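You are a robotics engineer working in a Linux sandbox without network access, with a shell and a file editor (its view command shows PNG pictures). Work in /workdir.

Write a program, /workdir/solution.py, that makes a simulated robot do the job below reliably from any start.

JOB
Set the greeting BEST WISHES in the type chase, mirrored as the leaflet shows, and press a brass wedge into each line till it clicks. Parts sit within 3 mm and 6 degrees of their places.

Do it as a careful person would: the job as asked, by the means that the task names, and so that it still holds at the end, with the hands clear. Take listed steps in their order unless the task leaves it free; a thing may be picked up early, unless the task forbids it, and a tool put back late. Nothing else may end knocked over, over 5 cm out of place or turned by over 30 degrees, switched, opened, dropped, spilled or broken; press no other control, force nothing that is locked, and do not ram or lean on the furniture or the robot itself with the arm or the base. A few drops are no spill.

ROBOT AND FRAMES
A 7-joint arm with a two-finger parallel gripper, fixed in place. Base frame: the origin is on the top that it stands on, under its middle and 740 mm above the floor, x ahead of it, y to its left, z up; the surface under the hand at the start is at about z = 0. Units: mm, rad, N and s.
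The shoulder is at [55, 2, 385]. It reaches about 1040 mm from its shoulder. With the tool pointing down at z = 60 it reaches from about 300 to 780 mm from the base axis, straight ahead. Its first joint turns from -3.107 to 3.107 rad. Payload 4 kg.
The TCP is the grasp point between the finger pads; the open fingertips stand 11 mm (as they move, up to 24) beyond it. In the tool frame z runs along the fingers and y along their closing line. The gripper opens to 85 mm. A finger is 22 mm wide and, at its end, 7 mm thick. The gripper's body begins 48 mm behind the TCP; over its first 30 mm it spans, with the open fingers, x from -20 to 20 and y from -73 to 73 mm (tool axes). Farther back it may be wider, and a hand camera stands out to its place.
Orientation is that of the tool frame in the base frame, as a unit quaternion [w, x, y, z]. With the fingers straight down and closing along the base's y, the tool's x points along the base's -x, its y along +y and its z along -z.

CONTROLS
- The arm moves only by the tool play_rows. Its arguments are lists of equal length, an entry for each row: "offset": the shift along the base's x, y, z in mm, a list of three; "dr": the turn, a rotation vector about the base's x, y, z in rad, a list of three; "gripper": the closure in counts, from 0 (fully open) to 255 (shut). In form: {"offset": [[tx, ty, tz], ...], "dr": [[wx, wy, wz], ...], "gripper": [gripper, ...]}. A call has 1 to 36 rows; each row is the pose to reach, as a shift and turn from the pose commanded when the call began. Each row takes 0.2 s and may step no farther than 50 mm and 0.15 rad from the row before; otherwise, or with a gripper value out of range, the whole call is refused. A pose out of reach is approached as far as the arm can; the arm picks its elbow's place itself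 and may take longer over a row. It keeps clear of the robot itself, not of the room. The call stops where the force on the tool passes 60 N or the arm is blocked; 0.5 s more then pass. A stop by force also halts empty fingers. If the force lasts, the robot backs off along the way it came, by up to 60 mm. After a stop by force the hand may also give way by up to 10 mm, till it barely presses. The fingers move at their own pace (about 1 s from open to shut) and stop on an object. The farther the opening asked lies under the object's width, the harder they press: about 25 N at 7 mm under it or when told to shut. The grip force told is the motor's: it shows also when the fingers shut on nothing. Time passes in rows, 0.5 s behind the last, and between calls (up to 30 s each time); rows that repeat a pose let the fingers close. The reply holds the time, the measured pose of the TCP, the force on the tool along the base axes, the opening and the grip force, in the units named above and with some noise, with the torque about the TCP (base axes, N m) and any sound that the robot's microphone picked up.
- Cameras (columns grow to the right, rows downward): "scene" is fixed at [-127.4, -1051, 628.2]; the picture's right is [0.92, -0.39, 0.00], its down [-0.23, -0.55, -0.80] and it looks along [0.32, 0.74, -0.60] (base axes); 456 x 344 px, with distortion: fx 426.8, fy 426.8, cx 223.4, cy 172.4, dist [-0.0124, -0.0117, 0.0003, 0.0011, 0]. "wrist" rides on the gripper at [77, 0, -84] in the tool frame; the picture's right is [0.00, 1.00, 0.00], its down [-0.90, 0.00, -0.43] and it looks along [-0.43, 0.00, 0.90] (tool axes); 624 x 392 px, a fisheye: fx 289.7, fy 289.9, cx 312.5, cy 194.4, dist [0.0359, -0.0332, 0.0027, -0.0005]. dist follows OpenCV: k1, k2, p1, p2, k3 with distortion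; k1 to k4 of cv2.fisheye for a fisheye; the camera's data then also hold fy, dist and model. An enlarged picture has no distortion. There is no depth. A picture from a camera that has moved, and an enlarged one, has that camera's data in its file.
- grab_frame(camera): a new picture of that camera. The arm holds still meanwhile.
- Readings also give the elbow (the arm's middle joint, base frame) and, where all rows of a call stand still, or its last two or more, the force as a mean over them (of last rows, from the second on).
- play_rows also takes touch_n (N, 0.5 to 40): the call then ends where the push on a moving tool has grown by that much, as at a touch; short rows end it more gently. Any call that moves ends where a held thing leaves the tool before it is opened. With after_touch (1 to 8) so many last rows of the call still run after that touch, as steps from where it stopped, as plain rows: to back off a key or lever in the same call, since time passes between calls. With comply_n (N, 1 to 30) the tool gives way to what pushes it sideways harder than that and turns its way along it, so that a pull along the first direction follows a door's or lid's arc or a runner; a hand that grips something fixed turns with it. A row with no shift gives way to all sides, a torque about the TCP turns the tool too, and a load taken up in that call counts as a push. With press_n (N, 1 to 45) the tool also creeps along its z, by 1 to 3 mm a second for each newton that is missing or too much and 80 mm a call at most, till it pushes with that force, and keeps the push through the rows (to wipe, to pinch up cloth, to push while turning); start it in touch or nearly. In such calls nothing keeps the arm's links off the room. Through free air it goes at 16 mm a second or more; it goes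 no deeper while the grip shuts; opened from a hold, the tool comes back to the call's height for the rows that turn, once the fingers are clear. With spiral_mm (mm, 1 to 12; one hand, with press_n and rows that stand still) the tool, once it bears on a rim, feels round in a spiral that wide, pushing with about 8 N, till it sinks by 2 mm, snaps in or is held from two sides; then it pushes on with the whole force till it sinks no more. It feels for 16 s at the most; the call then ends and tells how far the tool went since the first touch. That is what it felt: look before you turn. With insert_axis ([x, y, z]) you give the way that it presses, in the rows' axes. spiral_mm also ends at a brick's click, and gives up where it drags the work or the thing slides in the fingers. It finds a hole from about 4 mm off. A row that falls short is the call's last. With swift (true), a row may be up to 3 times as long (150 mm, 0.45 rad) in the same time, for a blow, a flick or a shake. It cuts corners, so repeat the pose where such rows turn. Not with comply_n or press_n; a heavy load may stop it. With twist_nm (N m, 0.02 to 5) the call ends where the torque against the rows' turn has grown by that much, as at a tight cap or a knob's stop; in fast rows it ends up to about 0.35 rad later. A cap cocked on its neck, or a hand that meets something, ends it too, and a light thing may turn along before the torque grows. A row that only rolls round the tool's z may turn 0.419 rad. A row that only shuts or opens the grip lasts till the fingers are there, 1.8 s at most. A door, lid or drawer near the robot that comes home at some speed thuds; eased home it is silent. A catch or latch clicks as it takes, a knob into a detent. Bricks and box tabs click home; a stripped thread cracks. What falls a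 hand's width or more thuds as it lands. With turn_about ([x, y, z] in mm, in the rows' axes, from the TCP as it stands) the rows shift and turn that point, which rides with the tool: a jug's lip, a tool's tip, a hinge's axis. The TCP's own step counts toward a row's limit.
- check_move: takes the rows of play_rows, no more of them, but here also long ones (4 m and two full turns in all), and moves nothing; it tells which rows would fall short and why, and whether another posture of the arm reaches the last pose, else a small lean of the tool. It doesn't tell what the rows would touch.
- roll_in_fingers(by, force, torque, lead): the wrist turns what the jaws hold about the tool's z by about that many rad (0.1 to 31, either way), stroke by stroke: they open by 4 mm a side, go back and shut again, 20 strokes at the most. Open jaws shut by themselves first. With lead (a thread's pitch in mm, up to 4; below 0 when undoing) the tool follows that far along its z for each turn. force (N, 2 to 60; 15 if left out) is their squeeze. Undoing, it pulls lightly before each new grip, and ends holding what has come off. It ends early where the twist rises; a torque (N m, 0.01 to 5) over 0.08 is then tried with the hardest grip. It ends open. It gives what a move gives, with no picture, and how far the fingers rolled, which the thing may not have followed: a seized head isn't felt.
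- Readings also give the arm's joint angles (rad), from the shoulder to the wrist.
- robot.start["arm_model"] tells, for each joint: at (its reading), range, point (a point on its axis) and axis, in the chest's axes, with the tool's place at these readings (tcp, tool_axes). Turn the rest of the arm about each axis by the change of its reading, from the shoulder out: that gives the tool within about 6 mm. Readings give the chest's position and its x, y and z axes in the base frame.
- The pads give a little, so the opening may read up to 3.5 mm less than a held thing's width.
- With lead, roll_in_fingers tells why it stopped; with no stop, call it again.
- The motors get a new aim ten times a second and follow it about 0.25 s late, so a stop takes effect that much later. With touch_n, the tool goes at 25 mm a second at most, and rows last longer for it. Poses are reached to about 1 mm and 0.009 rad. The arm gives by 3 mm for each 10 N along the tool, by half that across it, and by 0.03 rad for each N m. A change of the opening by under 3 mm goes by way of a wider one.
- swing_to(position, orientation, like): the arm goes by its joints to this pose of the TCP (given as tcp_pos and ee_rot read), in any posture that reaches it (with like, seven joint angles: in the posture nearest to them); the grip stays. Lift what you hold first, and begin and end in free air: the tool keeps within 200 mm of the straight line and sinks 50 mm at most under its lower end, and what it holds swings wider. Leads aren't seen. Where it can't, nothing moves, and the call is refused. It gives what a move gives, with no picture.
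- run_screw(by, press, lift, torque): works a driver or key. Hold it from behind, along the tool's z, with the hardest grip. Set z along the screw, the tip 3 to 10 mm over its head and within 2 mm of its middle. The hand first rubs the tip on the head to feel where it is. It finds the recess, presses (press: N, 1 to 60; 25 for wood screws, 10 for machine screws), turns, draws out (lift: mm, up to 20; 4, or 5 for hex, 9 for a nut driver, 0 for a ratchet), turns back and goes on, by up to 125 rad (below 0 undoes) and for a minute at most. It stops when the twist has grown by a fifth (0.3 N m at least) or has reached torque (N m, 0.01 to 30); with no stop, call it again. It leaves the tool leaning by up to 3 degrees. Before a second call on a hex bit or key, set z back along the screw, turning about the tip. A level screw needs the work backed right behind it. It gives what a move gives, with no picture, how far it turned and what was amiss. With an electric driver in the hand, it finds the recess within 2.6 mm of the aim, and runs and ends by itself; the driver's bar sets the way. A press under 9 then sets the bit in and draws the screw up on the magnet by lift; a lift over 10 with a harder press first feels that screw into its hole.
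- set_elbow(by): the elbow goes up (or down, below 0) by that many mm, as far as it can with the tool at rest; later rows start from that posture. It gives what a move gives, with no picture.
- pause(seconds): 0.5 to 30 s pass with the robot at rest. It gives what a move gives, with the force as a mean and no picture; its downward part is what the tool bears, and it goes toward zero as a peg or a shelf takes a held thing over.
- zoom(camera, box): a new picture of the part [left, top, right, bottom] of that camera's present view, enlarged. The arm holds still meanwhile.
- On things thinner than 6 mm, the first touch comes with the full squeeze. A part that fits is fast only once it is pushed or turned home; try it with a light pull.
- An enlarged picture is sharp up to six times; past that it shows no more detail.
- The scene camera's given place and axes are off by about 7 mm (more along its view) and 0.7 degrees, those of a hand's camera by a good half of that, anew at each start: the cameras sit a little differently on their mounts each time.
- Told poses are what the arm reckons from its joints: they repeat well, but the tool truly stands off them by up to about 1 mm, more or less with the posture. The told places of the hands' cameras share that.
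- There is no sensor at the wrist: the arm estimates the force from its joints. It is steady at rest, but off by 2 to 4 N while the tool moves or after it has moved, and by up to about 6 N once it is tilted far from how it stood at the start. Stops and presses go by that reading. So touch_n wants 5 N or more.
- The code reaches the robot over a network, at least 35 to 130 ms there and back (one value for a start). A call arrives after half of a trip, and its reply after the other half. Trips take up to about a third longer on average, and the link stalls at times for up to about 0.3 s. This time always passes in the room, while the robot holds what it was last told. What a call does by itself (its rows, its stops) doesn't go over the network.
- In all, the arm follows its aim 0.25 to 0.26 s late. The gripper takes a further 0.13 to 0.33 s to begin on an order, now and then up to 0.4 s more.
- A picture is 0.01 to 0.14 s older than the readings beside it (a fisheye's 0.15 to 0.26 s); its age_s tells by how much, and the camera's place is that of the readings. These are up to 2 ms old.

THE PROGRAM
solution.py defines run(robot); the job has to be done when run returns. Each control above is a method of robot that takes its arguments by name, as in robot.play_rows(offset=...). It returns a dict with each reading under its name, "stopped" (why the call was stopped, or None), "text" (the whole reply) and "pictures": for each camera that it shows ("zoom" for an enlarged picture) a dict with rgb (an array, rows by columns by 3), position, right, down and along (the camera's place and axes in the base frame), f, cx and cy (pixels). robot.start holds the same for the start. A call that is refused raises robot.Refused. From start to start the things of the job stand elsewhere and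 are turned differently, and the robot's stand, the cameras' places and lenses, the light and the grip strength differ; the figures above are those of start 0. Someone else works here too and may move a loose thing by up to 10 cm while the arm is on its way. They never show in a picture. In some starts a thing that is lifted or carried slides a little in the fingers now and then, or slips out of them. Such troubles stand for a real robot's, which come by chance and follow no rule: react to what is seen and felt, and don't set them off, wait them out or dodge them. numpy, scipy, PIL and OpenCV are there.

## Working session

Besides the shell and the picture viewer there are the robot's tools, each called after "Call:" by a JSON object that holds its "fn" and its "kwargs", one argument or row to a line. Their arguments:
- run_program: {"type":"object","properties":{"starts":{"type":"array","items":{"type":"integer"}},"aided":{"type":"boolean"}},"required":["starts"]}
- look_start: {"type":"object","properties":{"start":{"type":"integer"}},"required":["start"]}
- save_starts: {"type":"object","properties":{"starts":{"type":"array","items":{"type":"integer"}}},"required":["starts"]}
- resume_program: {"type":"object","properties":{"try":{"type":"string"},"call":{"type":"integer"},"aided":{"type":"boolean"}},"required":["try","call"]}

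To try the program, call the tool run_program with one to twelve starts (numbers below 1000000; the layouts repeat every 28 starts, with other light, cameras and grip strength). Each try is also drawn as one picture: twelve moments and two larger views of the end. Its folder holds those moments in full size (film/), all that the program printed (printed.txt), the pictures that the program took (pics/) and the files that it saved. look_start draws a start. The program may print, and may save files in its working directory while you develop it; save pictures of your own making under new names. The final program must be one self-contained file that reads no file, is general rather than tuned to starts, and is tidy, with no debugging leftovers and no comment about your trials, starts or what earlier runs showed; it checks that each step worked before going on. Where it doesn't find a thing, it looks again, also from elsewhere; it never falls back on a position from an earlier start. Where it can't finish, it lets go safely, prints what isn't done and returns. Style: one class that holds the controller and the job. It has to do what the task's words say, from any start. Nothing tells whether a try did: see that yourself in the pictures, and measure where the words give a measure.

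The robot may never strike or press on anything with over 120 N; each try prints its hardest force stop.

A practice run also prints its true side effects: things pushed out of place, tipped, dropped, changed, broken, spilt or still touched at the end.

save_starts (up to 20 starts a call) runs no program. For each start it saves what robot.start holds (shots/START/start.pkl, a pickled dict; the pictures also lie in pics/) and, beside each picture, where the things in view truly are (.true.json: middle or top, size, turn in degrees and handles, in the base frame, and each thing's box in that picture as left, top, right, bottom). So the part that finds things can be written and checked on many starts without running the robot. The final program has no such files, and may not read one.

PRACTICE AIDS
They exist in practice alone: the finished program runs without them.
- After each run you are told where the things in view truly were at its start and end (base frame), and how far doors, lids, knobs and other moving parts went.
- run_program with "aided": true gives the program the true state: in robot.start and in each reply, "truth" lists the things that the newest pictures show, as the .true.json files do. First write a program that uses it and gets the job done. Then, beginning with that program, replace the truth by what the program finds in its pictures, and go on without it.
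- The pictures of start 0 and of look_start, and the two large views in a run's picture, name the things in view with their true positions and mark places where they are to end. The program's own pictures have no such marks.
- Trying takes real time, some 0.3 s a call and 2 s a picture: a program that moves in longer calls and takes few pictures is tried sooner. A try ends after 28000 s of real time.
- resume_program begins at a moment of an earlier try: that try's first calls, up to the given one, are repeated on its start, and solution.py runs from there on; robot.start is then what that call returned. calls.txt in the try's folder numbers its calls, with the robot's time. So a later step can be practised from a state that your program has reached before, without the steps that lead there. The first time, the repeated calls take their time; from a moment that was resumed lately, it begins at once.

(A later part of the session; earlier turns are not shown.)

```bash
cd /workdir; cat src/d_arm.py
```

```text
class Typesetter:
    """The arm's controller, what it knows of the table, and the job."""

    def __init__(self, robot):
        self.robot = robot
        self.reading = robot.start
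        self.grip = 0

        model = robot.start["arm_model"]
        chest = np.array(robot.start["chest position"])
        self.joint_zero = np.array(model["at"])
        self.joint_range = np.array(model["range"])
        self.joint_axes = unit(np.array(model["axis"]))
        self.joint_points = np.array(model["point"]) + chest
        self.tool_zero = frame(model["tcp"] + chest)
        self.tool_zero[:3, :3] = Rotation.from_matrix(np.array(model["tool_axes"]).T).as_matrix()
        self.shoulder = np.r_[self.joint_points[0, :2], self.joint_points[1, 2]]
        chain = np.vstack([self.joint_points[1::2], self.tool_zero[:3, 3]])
        self.upper_arm, self.forearm, self.hand = length(np.diff(chain, axis=0))

        self.lens = robot.start["pictures"]["wrist"]
        self.mount = np.linalg.inv(self.tool()) @ self.camera_frame(self.lens)
        self.mount_error = np.zeros(6)
        self.aim_error = np.zeros(3)
        self.balance = np.zeros(3, np.float32)
        self.polygons = {kind: [np.array([pair.split(",") for pair in ring.split()], float) / 10
                                for ring in text.split("|")] for kind, text in OUTLINES.items()}
        self.reliefs = {kind: np.vstack([relief_edges(ring, hole=index > 0)
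                                         for index, ring in enumerate(rings)])
                        for kind, rings in self.polygons.items()}
        self.stencils = self.make_stencils()

        self.leaflet = None
        self.leaflet_margin = 35.0
        self.chase = None
        self.surveyed = False
        self.parts = []
        self.held = None
        self.dropped = set()
        self.fall = None
        self.failed_holds = []
        self.checked = set()
        self.finished = False
        self.regrips = 0
        self.setbacks = 0
        self.random = np.random.default_rng(0)
        cells = grid(range(MAP_SHAPE[0]), range(MAP_SHAPE[1]))
        self.cells = np.c_[MAP_CORNER + MAP_CELL * cells, np.zeros(len(cells))]
        self.plain = np.zeros(MAP_SHAPE, np.float32)
        self.raised = np.ones(MAP_SHAPE, bool)
        self.ground = np.full(MAP_SHAPE, TRAY_RIM)
        self.slots = []
        for y, kinds in LINES:
            ends = LINE_END - np.cumsum([WIDTHS[kind] for kind in kinds])
            self.slots += [Record(number=len(self.slots) + index, kind=kind, x=end + WIDTHS[kind] / 2, y=y, first=index == 0,
                                  seat=None, clicked=False, doubted=False)
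                           for index, (kind, end) in enumerate(zip(kinds, ends))]

    # ---- The arm's geometry

    def tool(self):
        w, x, y, z = self.reading["ee_rot"]
        return frame(self.reading["tcp_pos"], Rotation.from_quat([x, y, z, w]).as_rotvec())

    def opening(self):
        return self.reading["grip_width"]

    def forward(self, joints):
        """The tool's pose, the elbow's place and the Jacobian at these joint angles."""
        link, axes, points = np.eye(4), [], []
        for axis, point, angle in zip(self.joint_axes, self.joint_points, joints - self.joint_zero):
            axes.append(link[:3, :3] @ axis)
            points.append(to_base(link, point))
            link = link @ frame(point, axis * angle) @ frame(-point)
        pose = link @ self.tool_zero
        jacobian = np.hstack([np.cross(axes, pose[:3, 3] - points), axes]).T
        return pose, points[3], jacobian

    def follow(self, poses):
        """The elbow's way as the arm follows the poses with least joint motion, if it can."""
        joints, elbows = np.array(self.reading["joint angles"]), []
        low = np.minimum(self.joint_range[:, 0] + 0.02, joints - 0.01)
        high = np.maximum(self.joint_range[:, 1] - 0.02, joints + 0.01)
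        for goal in poses:
            for share in (0.34, 0.5, 1.0, 1.0):
                pose, elbow, jacobian = self.forward(joints)
                error = difference(goal, pose)
                joints = joints + share * np.linalg.pinv(jacobian) @ error
            if length(error[:3]) > 3 or np.any(joints < low) or np.any(joints > high):
                return None
            elbows.append(elbow)
        return np.array(elbows)

    def posture(self, poses, most_twist=2.95):
        """For each pose the elbow's highest place, and how awkward it is (inf: out of reach)."""
        wrists = poses[:, :3, 3] - self.hand * poses[:, :3, 2]
        reach = length(wrists - self.shoulder)
        out = unit(wrists - self.shoulder)
        along = (self.upper_arm ** 2 - self.forearm ** 2 + reach ** 2) / (2 * reach)
        rise = np.sqrt(np.maximum(self.upper_arm ** 2 - along ** 2, 0))
        elbows = self.shoulder + out * along[:, None] + unit(UP - out * out[:, 2:]) * rise[:, None]
        bend = np.arccos(np.clip((unit(wrists - elbows) * poses[:, :3, 2]).sum(1), -1, 1))
        twist = abs(wrap(heading(poses[:, :3, 1]) + np.pi / 2 - heading(out)))
        strain = (np.maximum(reach - 700, 0) / 25 + np.maximum(300 - reach, 0) / 40
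                  + 2 * np.maximum(0.35 - bend, 0) + 0.1 * twist + 3 * np.maximum(twist - 2.7, 0))
        within = (reach > 255) & (reach < self.upper_arm + self.forearm - 8) & (bend < 1.95)
        return elbows, np.where(within & (twist < most_twist), strain, np.inf)

    # ---- Room around the hand

    @staticmethod
    def hand_balls(opening):
        """Balls (x, y, z, radius) in the tool frame that fill the hand; points for the fingers."""
        tip, inner = fingertip(opening), opening / 2
        pad = grid(np.linspace(-FINGER_HALF, FINGER_HALF, 7), (inner, inner + 7),
                   tip - np.array([0, 5, 10, 17, 26, 36]), (0,))
        back = grid(np.linspace(-8, 8, 5), (inner + FINGER_BACK,), tip - np.array([6, 12, 20, 32]), (0,))
        links = [(0, inner + 17, tip - 50, 15), (0, inner / 2 + 36, tip / 2 - 60, 16),
                 (0, inner / 7 + 54, -inner / 2 - 63, 13)]
        finger = np.vstack([pad, back, links])
        return np.vstack([finger, finger * (1, -1, 1, 1), HAND_BALLS])

    def leaflet_distance(self, points):
        local = to_local(self.leaflet, points)
        face = local[..., 2] * np.sin(LEAN) - local[..., 1] * np.cos(LEAN)
        section = np.maximum(face, local[..., 2] - SHEET[1] * np.cos(LEAN))
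        beside = np.minimum(abs(local[..., 0]) - SHEET[0] / 2, NEXT_LEAFLET - abs(local[..., 0]))
        outside = np.hypot(np.maximum(section, 0), np.maximum(beside, 0))
        return outside + np.minimum(np.maximum(section, beside), 0)

    def room_distance(self, points):
        """Distance from the leaflet and the wall, less the doubt about where they are."""
        wall = WALL - to_local(self.leaflet, points)[..., 1]
        return np.minimum(self.leaflet_distance(points), wall) - self.leaflet_margin

    @staticmethod
    def stand_distance(points):
        return np.min([box_distance(points, low, high) for low, high in STAND], axis=0) - 3

    @staticmethod
    def cell(points):
        index = np.round((np.asarray(points)[..., :2] - MAP_CORNER) / MAP_CELL).astype(int)
        return tuple(np.clip(index[..., axis], 0, MAP_SHAPE[axis] - 1) for axis in (0, 1))

    def set_parts(self):
        return [Record(kind=slot.kind, pose=self.chase @ slot.seat)
                for slot in self.slots if slot.seat is not None]

    def low_boxes(self, ignore=None):
        """Pose, low corner and high corner of the chase and of every part."""
        boxes = []
        if self.chase is not None:
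            half = np.r_[CHASE_HALF, 0]
            boxes.append((self.chase, -half, half + CHASE_TOP * UP))
        for part in self.parts + self.set_parts():
            if part is not ignore:
                points = corners(part.kind) if part.kind else part.extent
                boxes.append((part.pose, points.min(0), points.max(0)))
        return boxes

    def gaps(self, points, radii, ignore=None):
        """For each ball the gap to the nearest thing, but for a part that is to be ignored."""
        gaps = np.minimum(self.room_distance(points), points[..., 2] - self.ground[self.cell(points)])
        inward = length(points[..., :2]) < 380
        gaps[inward] = np.minimum(gaps[inward], self.stand_distance(points[inward]))
        low = points[..., 2] - radii < 55
        if low.any():
            near, least = points[low], gaps[low]
            for pose, bottom, top in self.low_boxes(ignore):
                if box_distance(pose[:3, 3], near.min(0), near.max(0)) < length(top - bottom) + 25:
                    least = np.minimum(least, box_distance(to_local(pose, near), bottom, top))
            gaps[low] = least
        return gaps - radii

    def clearance(self, poses, opening, ignore=None, load=None, elbows=None):
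        """For each pose the least gap between the arm, with a load's corners, and other things."""
        balls = self.hand_balls(opening)
        if load is not None:
            balls = np.vstack([balls, np.c_[load, np.zeros(len(load))]])
        points = balls[:, :3] @ poses[:, :3, :3].transpose(0, 2, 1) + poses[:, None, :3, 3]
        elbows = self.posture(poses)[0] if elbows is None else elbows
        wrists = poses[:, :3, 3] - self.hand * poses[:, :3, 2]
        arm = wrists[:, None] + np.linspace(0, 1, 8)[:, None] * (elbows - wrists)[:, None]
        return np.minimum(self.gaps(points, balls[:, 3], ignore).min(1), self.room_distance(arm).min(1) - 52)

    def load(self):
        """The held part's corners in the tool frame."""
        return None if self.held is None else to_base(self.held.grip, corners(self.held.kind))

    # ---- Moving

    def note(self, reply):
        self.reading = reply
        self.listen(reply)

    def listen(self, reply):
        """A wedge clicks or snaps as it takes. A pop means that one of them has come loose."""
        heard = str(reply.get("heard"))
        if self.chase is None or not any(sound in heard for sound in ("click", "snap", "pop")):
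            return
        tool = to_local(self.chase, self.tool()[:3, 3])[:2]
        wedges = sorted((slot for slot in self.slots if slot.kind == "wedge"),
                        key=lambda slot: length(tool - (slot.x, slot.y)))
        if "click" in heard or "snap" in heard:
            wedges[0].clicked = length(tool - (wedges[0].x, wedges[0].y)) < 20
        if "pop" in heard:
            for slot in wedges:
                slot.doubted, slot.clicked = slot.doubted or slot.clicked, False

    def play(self, poses, touch=None):
        """Goes through the poses, one a row. Tells whether nothing stopped the arm on the way."""
        poses, origin = list(poses), self.tool()
        options = {"touch_n": touch} if touch else {}
        while poses:
            rows = np.array([difference(pose, origin) for pose in poses[:36]])
            rows = rows[np.maximum.accumulate(length(rows[:, 3:])) < 2.6]
            self.note(self.robot.play_rows(offset=rows[:, :3].tolist(), dr=rows[:, 3:].tolist(),
                                           gripper=[self.grip] * len(rows), **options))
            if self.reading["stopped"] or "out of reach" in self.reading["text"]:
                return False
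            origin, poses = poses[len(rows) - 1], poses[len(rows):]
        return True

    def straight(self, goal, step, start=None):
        """Poses on the straight way to the goal, from the tool unless another start is given."""
        start = self.tool() if start is None else start
        way = difference(goal, start)
        count = int(max(length(way[:3]) / step, length(way[3:]) / 0.1)) + 1
        return [moved(start, *np.split(way * (row + 1) / count, 2)) for row in range(count)]

    def glide(self, goal, step=25.0, touch=None, rest=0):
        return self.play(self.straight(goal, step) + [goal] * rest, touch)

    def settle(self, goal):
        """Takes out what is left of the way to a goal that has nearly been reached."""
        for _ in range(3):
            error = difference(goal, self.tool())
            if length(error[:3]) < 0.35 and length(error[3:]) < 0.01:
                break
            self.play([goal])

    def set_opening(self, opening):
        counts = int(np.clip(round(3 * (FULL_OPENING - opening)), 0, 255))
        if counts != self.grip:
            self.grip = counts
            self.play([self.tool()])

    def routes(self, start, goal):
        """Lists of tool states from the start to the goal, the shortest first."""
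        bearings = heading(np.array([start[:3], goal[:3]]) - self.shoulder)
        twist = self.reading["joint angles"][6]
        turn = wrap(goal[3] - start[3])
        found = []
        for winding in (turn, turn - np.copysign(2 * np.pi, turn)):
            end = np.r_[goal[:3], start[3] + winding, goal[4:]]
            overwound = abs(twist + winding - wrap(bearings[1] - bearings[0])) > 3.3
            for height in (CARRY_HEIGHT, 140, 220, 340):
                first, last = start.copy(), end.copy()
                first[2], last[2] = max(start[2], height), max(end[2], height)
                stops = [[]]
                for radius, share, part, tilt in grid((340, 430, 540), (0, 0.5, 1), (0, 0.5, 1), (0, 1)):
                    stop = first + part * (last - first)
                    bearing = bearings[0] + share * wrap(bearings[1] - bearings[0])
                    stop[:2] = (self.shoulder + radius * level(bearing))[:2]
                    stop[4] *= tilt
                    stops.append([stop])
                for stop in stops:
                    states = np.array([start, first, *stop, last, end])
                    legs = np.diff(states, axis=0)
                    rows = np.maximum(length(legs[:, :3]) / 45, length(legs[:, 3:]) / 0.14).sum()
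                    found.append((rows + 2 * len(stop) + 60 * overwound, states))
        return [states for _, states in sorted(found, key=lambda entry: entry[0])]

    def plan(self, goal):
        """Poses, one a row, of a clear way to the goal that the joints can follow."""
        start, load, opening = self.tool(), self.load(), self.opening()
        ends = self.clearance(np.array([start, goal]), opening, load=load)
        margin = min(4.0, ends.min() - 1)
        step, tried = (45.0 if load is None else 32.0), 0
        for states in self.routes(tool_state(start), tool_state(goal)):
            rows = []
            for begin, end in zip(states, states[1:]):
                size = max(length((end - begin)[:3]) / step, length((end - begin)[3:]) / 0.14)
                if size > 0.02:
                    rows += list(np.linspace(begin, end, int(size) + 2)[1:]) + [end]
            poses = tool_poses(rows + [states[-1]])
            if np.isinf(self.posture(poses[2:], np.inf)[1]).any():
                continue
            between = tool_poses((np.array([states[0]] + rows) + (rows + [states[-1]])) / 2)
            if self.clearance(np.vstack([poses, between]), opening, load=load).min() < margin:
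                continue
            elbows = self.follow(poses)
            if elbows is not None and self.clearance(poses, opening, None, load, elbows).min() >= margin:
                return poses
            tried += 1
            if tried > 25:
                break
        return None

    def raise_elbow(self):
        """The elbow drifts sideways as the tool turns; this brings it back up."""
        highest = self.posture(self.tool()[None])[0][0]
        if length(highest - self.reading["elbow"]) > 110 and highest[2] > self.reading["elbow"][2] + 8:
            self.note(self.robot.set_elbow(by=300))

    def swing(self, way):
        """Takes the arm through these postures by its joints."""
        for joints in way:
            pose = self.forward(joints)[0]
            x, y, z, w = Rotation.from_matrix(pose[:3, :3]).as_quat().tolist()
            with contextlib.suppress(self.robot.Refused):
                self.note(self.robot.swing_to(position=pose[:3, 3].tolist(),
                                              orientation=[w, x, y, z], like=joints.tolist()))

    def unwind(self):
        """Takes the arm up, and then by its joints to a plain posture over the open table."""
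        opening, load = self.opening(), self.load()
        bearing = heading(to_base(self.leaflet, (0, -330, 0)) - self.shoulder)
        for height in (200, 300, 400):
            inward = unit((self.shoulder - self.tool()[:3, 3]) * (1, 1, 0))
            inward *= 0.5 * (length(self.tool()[:2, 3] - self.shoulder[:2]) - 450)
            rise = max(0, height - self.tool()[2, 3]) * UP
            least = min(10.0, self.clearance(self.tool()[None], opening, load=load)[0] - 1)
            for way in (self.straight(moved(self.tool(), rise + shift), 30) for shift in (inward, 0)):
                if self.clearance(np.array(way), opening, load=load).min() > least:
                    self.play(way)
                    break
            start = np.array(self.reading["joint angles"])
            for turn, lean, fold in grid((0, -0.5, 0.5, -1, 1), (0.3, -0.1), (1.6, 2.0)):
                end = np.array([bearing + turn, lean, 0, fold, 0, np.pi - lean - fold, 0])
                way = np.linspace(start, end, 3 * int(abs(end - start).max() / 0.25) + 4)
                poses, elbows, _ = map(np.array, zip(*map(self.forward, way)))
                if self.clearance(poses, opening, None, load, elbows).min() > 35:
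                    return self.swing(way[3::3])

    def travel(self, *goals):
        """Goes to the first of the goals to which there is a clear way, and tells which it was."""
        self.raise_elbow()
        turn, bend = self.reading["joint angles"][4:6]
        flipped = abs(turn) > np.pi / 2 and bend < 0
        far = any(length(difference(goal, self.tool())[:3]) > 100 for goal in goals)
        for unwind in (flipped and far, bool(goals)):
            if unwind:
                self.unwind()
                self.check_hold()
            for index, goal in enumerate(goals):
                poses = self.plan(goal)
                if poses is not None:
                    arrived = self.play(poses)
                    self.check_hold()
                    if not arrived:
                        raise RuntimeError("the arm stopped on its way")
                    return index
        raise RuntimeError("there is no clear way")
```

```bash
cd /workdir; sed -n 1,330p src/e_sight.py
```

```text
    # ---- Pictures

    @staticmethod
    def camera_frame(picture):
        axes = np.array([picture["right"], picture["down"], picture["along"]]).T
        return frame(picture["position"], Rotation.from_matrix(axes).as_rotvec())

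    def view_of(self, picture):
        """The picture as logarithmic tones, with its camera and the state of the hand."""
        rgb = cv2.GaussianBlur(picture["rgb"].astype(np.float32), (0, 0), 0.7)
        told = self.camera_frame(picture)
        return Record(tones=np.log(rgb + 4) - self.balance, told=told, f=picture["f"],
                      centre=np.array([picture["cx"], picture["cy"]]), shape=rgb.shape[:2],
                      tool=told @ np.linalg.inv(self.mount), opening=self.opening())

    def zoom(self, point, radius):
        """An enlarged picture from the hand's camera of a ball around the point."""
        ray = to_local(self.tool() @ self.mount, point)
        off_axis = self.lens["f"] * np.arctan2(length(ray[:2]), ray[2]) * unit(ray[:2])
        size = np.array(self.lens["rgb"].shape[1::-1])
        pixel = np.clip(off_axis + (self.lens["cx"], self.lens["cy"]), 20, size - 20)
        half = self.lens["f"] * np.arctan(radius / length(ray))
        box = np.clip([pixel - half, pixel + half], 0, size).round().astype(int)
        reply = self.robot.zoom(camera="wrist", box=box.ravel().tolist())
        self.listen(reply)
        return self.view_of(reply["pictures"]["zoom"])

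    def eye(self, view, error=None):
        error = self.mount_error if error is None else error
        return view.told @ frame(error[:3], error[3:])

    def project(self, view, points, error=None):
        local = to_local(self.eye(view, error), points)
        return view.centre + view.f * local[..., :2] / np.maximum(local[..., 2:], 1)

    def on_plane(self, view, pixels, height):
        """Where the rays through the pixels meet a level plane."""
        eye, slopes = self.eye(view), (np.asarray(pixels) - view.centre) / view.f
        rays = slopes @ eye[:3, :2].T + eye[:3, 2]
        return eye[:3, 3] + rays * (height - eye[2, 3]) / np.minimum(rays[..., 2:], -0.05)

    def scale(self, view, point=None):
        """Pixels to a mm at this point, or at the parts in the middle of the picture."""
        if point is None:
            point = self.on_plane(view, np.array(view.shape[::-1]) / 2, BODY)
        return view.f / max(to_local(self.eye(view), point)[2], 20)

    def offside(self, view, point, other):
        """How far apart two points seem to be, across the line of sight."""
        return length(np.cross(other - point, unit(point - self.eye(view)[:3, 3])))

    def cover(self, view, points):
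        """The mask of the convex body that the points span."""
        points = np.asarray(points)[to_local(self.eye(view), points)[:, 2] > 5]
        if not len(points):
            return np.zeros(view.shape, bool)
        return hull_mask(view.shape, self.project(view, points))

    def hidden(self, view, solids=()):
        """The mask of the picture's border, the hand, the leaflet, the stand and other solids."""
        balls = self.hand_balls(view.opening)
        around = unit(grid(*[(-1, 0, 1)] * 3))
        skins = to_base(view.tool, balls[:, None, :3] + (balls[:, 3, None, None] + 1.5) * around)
        count = (len(balls) - len(HAND_BALLS)) // 2
        bodies = [skins[2 * count:2 * count + 3]]
        for finger in (skins[:count], skins[count:2 * count]):
            bodies += [finger[:-3], finger[balls[:count, 2] < fingertip(view.opening) - 30]]
        bodies += [grid(*np.linspace(low, high, 5).T) for low, high in STAND[1:]]
        sheet = grid(np.linspace(-1, 1, 7) * (SHEET[0] / 2 + 4), np.linspace(-4, SHEET[1] + 4, 7))
        bodies.append(np.vstack([self.on_sheet(sheet), self.on_sheet(sheet) * (1, 1, 0)]))
        mask = np.ones(view.shape, bool)
        mask[2:-2, 2:-2] = False
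        for body in bodies + list(solids):
            mask |= self.cover(view, np.reshape(body, (-1, 3)))
        return mask

    def solids(self, view):
        """The corners of each set part and of the held one."""
        solids = [to_base(part.pose, 1.06 * corners(part.kind)) for part in self.set_parts()]
        return solids + ([to_base(view.tool, self.load())] if self.held else [])

    def on_sheet(self, places, leaflet=None):
        """Points of the leaflet's sheet, given along and up from the middle of its foot edge."""
        leaflet = self.leaflet if leaflet is None else leaflet
        return to_base(leaflet @ frame(turn=(np.pi / 2 - LEAN, 0, 0)), np.insert(places, 2, 0, -1))

    def set_balance(self, view):
        """Takes the colour cast out of the pictures; the table is their greenest large area."""
        tones = view.tones[::4, ::4].reshape(-1, 3)
        green = tones @ GREEN
        table = np.median((tones - tones[:, 2:])[green > np.percentile(green, 75)], axis=0)
        cast = (table - TABLE_TONES).astype(np.float32)
        self.balance += cast
        view.tones -= cast

    def tint_glare(self, view):
        """Brass that mirrors the lamp looks white; such patches get the colour of brass back."""
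        light, scale = view.tones[..., :2].min(2), self.scale(view)
        window = np.ones((2 * int(13 * scale) + 1,) * 2, np.uint8)
        patches = cv2.morphologyEx(light, cv2.MORPH_TOPHAT, window) > 0.22
        glare = grow(grow(patches & (light > np.log(200)), -3.5 * scale), 3.5 * scale)
        view.tones[glare, 2] = light[glare] - 0.8

    @staticmethod
    def bare_table(tones):
        return (tones @ GREEN > 0.11) & (tones @ RED < -0.08)

    @staticmethod
    def materials(tones):
        """How much the tones look like wood or brass, like brass alone, and like ink."""
        red, green = tones[..., 0] - tones[..., 2], tones[..., 1] - tones[..., 2]
        body = np.minimum(ramp(red, 0.2, 0.36), ramp(green, 0.08, 0.26))
        return body, body * ramp(green, 0.52, 0.68), ramp(green, 0.18, 0.0)

    # ---- Fitting outlines

    def marks(self, view, pose, edges, reach, hidden):
        """Looks for the picture's edge across each edge of the model, up to the reach away."""
        pixels = self.project(view, to_base(pose, edges[:, :3]))
        along = unit(self.project(view, to_base(pose, edges[:, :3] + edges[:, 3:6])) - pixels)
        inward = along[:, ::-1] * (1, -1)
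        scale = self.scale(view, pose[:3, 3])
        span = max(2.4, reach * scale)
        step = max(0.6, span / 20)
        offsets = step * np.arange(-int(span / step) - 3, int(span / step) + 4)
        lines = pixels[:, None] + inward[:, None] * offsets[:, None]
        profiles = sum(sample(view.tones, lines + along[:, None] * side) for side in (-1.2, 0, 1.2))
        rises, offsets = (profiles[:, 4:] - profiles[:, :-4]) / 3, offsets[2:-2]
        strength = np.where(edges[:, 6:].any(1)[:, None], (rises * edges[:, None, 6:]).sum(2),
                            length(rises) / 1.7)
        before, here, after = strength[:, :-2], strength[:, 1:-1], strength[:, 2:]
        peaks = here * (here >= np.maximum(before, after)) * (1 - 0.5 * (offsets[1:-1] / span) ** 2)
        best = np.arange(len(edges)), peaks.argmax(1)
        bend = np.minimum(before[best] - 2 * here[best] + after[best], -1e-6)
        shift = offsets[1:-1][best[1]] + step * (before[best] - after[best]) / (2 * bend)
        found = peaks[best] > 0.04
        places = pixels + inward * (shift * found)[:, None]
        seen = sample(hidden.view(np.uint8), places) == 0
        keep = found & seen
        return Record(points=edges[keep, :3], pixels=places[keep], normals=inward[keep] / scale,
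                      count=max(seen.sum(), 0.3 * len(edges)), noise=max(0.15, 0.5 / scale))

    def misses(self, view, pose, marks, error=None):
        """How many mm the model's edges lie off the marks."""
        pixels = self.project(view, to_base(pose, marks.points), error)
        return ((pixels - marks.pixels) * marks.normals).sum(1)

    def align(self, view, pose, model, doubt, reaches, hidden, axes):
        """Fits the model's edges to the picture. Gives the pose and the share of edges met."""
        change, now = np.zeros(6), pose
        for reach in reaches:
            edges = model(to_local(now, self.eye(view)[:3, 3]))
            marks = self.marks(view, now, edges, reach, hidden)
            change = solve(lambda x: self.misses(view, changed(pose, x, axes), marks), change,
                           np.array(doubt, float), max(marks.noise, reach / 5))
            now = changed(pose, change, axes)
        misses = self.misses(view, now, marks) / (2.5 * marks.noise)
        return now, (1 / (1 + misses ** 2)).sum() / marks.count

    # ---- The leaflet

    def spot_leaflet(self, view, yaws, distances):
        """The likeness and the pose of the best match among sheets at these yaws and distances."""
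        pattern = np.ones(SHEET[::-1], np.float32)
        for left, bottom, right, top in GREY_PICTURES:
            pattern[bottom:top, left + SHEET[0] // 2:right + SHEET[0] // 2] = 0.55
        for picture in DARK_PICTURES:
            cv2.fillConvexPoly(pattern, np.array(picture) + (SHEET[0] // 2, 0), 0.2)
        pattern = cv2.resize(pattern, (42, 30), interpolation=cv2.INTER_AREA)
        light = cv2.GaussianBlur(np.exp(view.tones[..., 2]), (0, 0), view.f / 380)
        along = np.arange(-1000, 1001, 10.0)
        places = np.stack(np.meshgrid(along, (np.arange(30) + 0.5) * SHEET[1] / 30), -1)
        best = (-1.0, None)
        for yaw, distance in grid(yaws, distances):
            pose = frame(turn=yaw * UP) @ frame((0, distance, 0))
            if to_local(pose, view.told[:3, 3]) @ (0, -np.cos(LEAN), np.sin(LEAN)) < 100:
                continue
            pixels = self.project(view, self.on_sheet(places, pose)).astype(np.float32)
            strip = cv2.remap(light, pixels, None, cv2.INTER_LINEAR, borderValue=float(light.mean()))
            match = cv2.matchTemplate(strip, pattern, cv2.TM_CCOEFF_NORMED)[0]
            if match.max() > best[0]:
                best = (match.max(), pose @ frame((along[match.argmax()] + 205, 0, 0)))
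        return best

    def fit_leaflet(self, view):
        """Measures the leaflet in a picture from the hand, so that the hand may go nearer to it."""
        yaw = heading(self.leaflet[:3, 0]) + np.radians(np.arange(-6, 6.1, 1.5))
        distance = self.leaflet[:3, 1] @ self.leaflet[:3, 3] + np.arange(-90, 91, 6)
        likeness, rough = self.spot_leaflet(view, yaw, distance)
        if likeness < 0.55:
            return
        lean = frame(turn=(np.pi / 2 - LEAN, 0, 0))
        edges = np.vstack([loop(rectangle(SHEET[0] / 2, SHEET[1] / 2, SHEET[1] / 2), 0, ANY, 8)]
                          + [loop(picture, 0, DARK, 8) for picture in DARK_PICTURES])
        pose, share = self.align(view, rough @ lean, lambda eye: edges,
                                 (10, 10, 0.01, 1e-4, 1e-4, 0.03), (12, 7, 4),
                                 np.zeros(view.shape, bool), rough)
        if share > 0.35:
            self.leaflet, self.leaflet_margin = pose @ np.linalg.inv(lean), 6.0

    # ---- The chase

    @staticmethod
    def chase_edges(eye):
        body = rectangle(CHASE_HALF[0], CHASE_TOP / 2, CHASE_TOP / 2)
        edges = [prism_edges(body, CHASE_HALF[1], eye, SLATE, 3)[0], loop(PLATE, CHASE_TOP, WARM, 2)]
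        edges += [loop(np.add(ARROW, (0, y)), CHASE_TOP, RED, 2) for y, _ in LINES]
        return np.vstack(edges)

    def spot_chase(self, view):
        """The likeness and the pose of what looks most like the chase, to a few mm."""
        cell, half = 3.0, 38
        steps = cell * np.arange(-130, 131)
        origin = self.on_plane(view, np.array(view.shape[::-1]) / 2, CHASE_TOP)
        points = origin + np.stack([*np.meshgrid(steps, steps), np.zeros((len(steps),) * 2)], -1)
        pixels = self.project(view, points)
        slate = 2 * ramp(sample(view.tones, pixels) @ SLATE, -0.06, 0.06) - 1
        slate = (slate * (sample(self.hidden(view).view(np.uint8), pixels) == 0)).astype(np.float32)
        pattern = np.zeros((2 * half + 1,) * 2, np.float32)
        shapes = [(rectangle(CHASE_HALF[0] + 12, CHASE_HALF[1] + 12), -1), (rectangle(*CHASE_HALF), 1),
                  (PLATE, -4)] + [(rectangle(LINE_END, LINE_HALF, y), 0.1) for y, _ in LINES]
        for polygon, weight in shapes:
            cv2.fillConvexPoly(pattern, np.round(np.array(polygon) / cell + half).astype(int), weight)
        best = (-1.0, None)
        for degrees in range(0, 360, 3):
            turn = cv2.getRotationMatrix2D((half, half), -degrees, 1 / 1.0)
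            turned = cv2.warpAffine(pattern, turn, pattern.shape)
            match = cv2.matchTemplate(slate, turned, cv2.TM_CCORR) / abs(pattern).sum()
            row, column = np.unravel_index(match.argmax(), match.shape)
            if match.max() > best[0]:
                place = points[row + half, column + half] * (1, 1, 0)
                best = (match.max(), frame(place, np.radians(degrees) * UP))
        return best

    def fit_chase(self, view, guess, reaches, loose=1.0):
        doubt = (reaches[0], reaches[0], 0.7 * loose, 0.001 * loose, 0.001 * loose, reaches[0] / 100)
        pose, share = self.align(view, guess, self.chase_edges, doubt, reaches,
                                 grow(self.hidden(view, self.solids(view)), 3), guess)
        return pose, share

    def see_chase(self, view):
        """Measures the chase, even if it has been moved. Tells whether the picture shows it."""
        pose, share = self.fit_chase(view, upright(self.chase), (3, 1.5, 0.8))
        if share < 0.6:
            pose, share = self.fit_chase(view, self.spot_chase(view)[1], (7, 4, 2, 1))
        if share >= 0.6:
            self.chase = pose
        return share >= 0.6

    def calibrate(self, views):
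        """Finds how the camera sits on the hand from several views of the chase, if they agree."""
        poses = [self.fit_chase(view, self.spot_chase(view)[1], (8, 4, 2, 1), 8)[0] for view in views]
        rough, change = upright(poses[-1]), np.r_[self.mount_error, np.zeros(6)]
        doubt = np.array([5, 5, 5, 0.01, 0.01, 0.01, 10, 10, 0.3, 0.001, 0.001, 0.05])
        marks = [self.marks(view, pose, self.chase_edges(to_local(pose, view.told[:3, 3])), 1.0,
                            grow(self.hidden(view), 3)) for view, pose in zip(views, poses)]

        def misses(x):
            pose = changed(rough, x[6:], rough)
            return [self.misses(view, pose, mark, x[:6]) for view, mark in zip(views, marks)]

        for noise in (5, 2, 0.7, 0.25):
            change = solve(lambda x: np.concatenate(misses(x)), change, doubt, noise)
        shares = [(abs(miss) < 0.9).sum() / mark.count for miss, mark in zip(misses(change), marks)]
        if min(shares) > 0.6:
            self.mount_error, self.chase = change[:6], changed(rough, change[6:], rough)
        return min(shares) > 0.6

    # ---- The table

    def chart(self, view):
        """Notes where the picture shows the bare table; wide patches of other colour are trays."""
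        pixels = self.project(view, self.cells).reshape(MAP_SHAPE + (2,))
        seen = sample(self.hidden(view).view(np.uint8), pixels) == 0
        bare = self.bare_table(sample(cv2.blur(view.tones, (3, 3)), pixels))
        self.plain[seen] = np.where(bare, 1, -1)[seen]
        self.survey_map()

    def survey_map(self):
        self.raised = grow(grow(self.plain <= 0, -6), 6)
        inner = grow(self.raised, -5) & (self.plain < 0)
        foreign = abs(to_local(self.leaflet, self.cells)[:, 0]).reshape(MAP_SHAPE) > TRAY_RANGE
        self.ground = np.select([inner & foreign, inner, grow(self.raised, 1)],
                                [CLUTTER, TRAY_FLOOR, TRAY_RIM])

    def bare_chase(self, view):
        """The mask of the chase, but for wood or brass that does not belong to it."""
        body = grid(*[(-half - 2, half + 2) for half in CHASE_HALF], (0, CHASE_TOP))
        mask = self.cover(view, to_base(self.chase, body)) & (view.tones @ WARM < 0.2)
        for sign in [PLATE] + [np.add(ARROW, (0, y)) for y, _ in LINES]:
            points = to_base(self.chase, np.insert(sign, 2, CHASE_TOP, 1))
            mask |= grow(self.cover(view, points), 1 + self.scale(view))
        return mask

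    def spots(self, view, hidden):
        """Places where something as wide as a part stands out from its surroundings."""
        scale = self.scale(view)
        levels = np.clip(45 * view.tones, 0, 255).astype(np.uint8)
        odd = view.tones - cv2.medianBlur(levels, 2 * int(32 * scale) + 1) / 45
        odd = (length(3 * odd - 2.4 * odd.mean(2, keepdims=True)) > 0.27) & ~self.bare_chase(view)
        odd = grow(grow(odd & ~hidden, 1.5 * scale), -1.5 * scale)
        depths, places = cv2.distanceTransform(odd.view(np.uint8), cv2.DIST_L2, 5), []
        while depths.max() > 5.5 * scale:
            pixel = cv2.minMaxLoc(depths)[3]
            places.append(self.on_plane(view, pixel, 0.7 * BODY))
            cv2.circle(depths, pixel, int(20 * scale), 0, -1)
        foreign = grow(self.ground == CLUTTER, 4)
        return [place for place in places if not foreign[self.cell(place)]]

    def floors(self, point):
        """The heights at which a part may rest here."""
        x, y, _ = to_local(self.chase, point)
        if abs(x) < CHASE_HALF[0] and abs(y) < CHASE_HALF[1]:
            return CHASE_FLOOR, CHASE_TOP, CHASE_FLOOR + BODY + RELIEF
        return (TRAY_FLOOR if self.raised[self.cell(point)] else 0.0,)

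    def gap_below(self, part):
        """How far the part would float over the table, the chase or the set type, or sink into it."""
        points = corners(part.kind)
        points = grid(*np.linspace(points.min(0), points.max(0), 5).T)
        x, y, z = to_local(self.chase, to_base(part.pose, points)).T
        floor = np.where((abs(x) < CHASE_HALF[0] - 1) & (abs(y) < CHASE_HALF[1] - 1), CHASE_TOP, TRAY_FLOOR / 2)
        for slot in self.slots:
            if slot.seat is None:
                floor[(abs(x - slot.x) < 2 + WIDTHS[slot.kind] / 2) & (abs(y - slot.y) < LINE_HALF + 2)] = CHASE_FLOOR
        for slot in self.slots:
            if slot.seat is not None:
                floor[(abs(x - slot.x) < WIDTHS[slot.kind] / 2 - 2) & (abs(y - slot.y) < LINE_HALF - 2)] = CHASE_FLOOR + BODY + 1
        return (z - floor).min()
```

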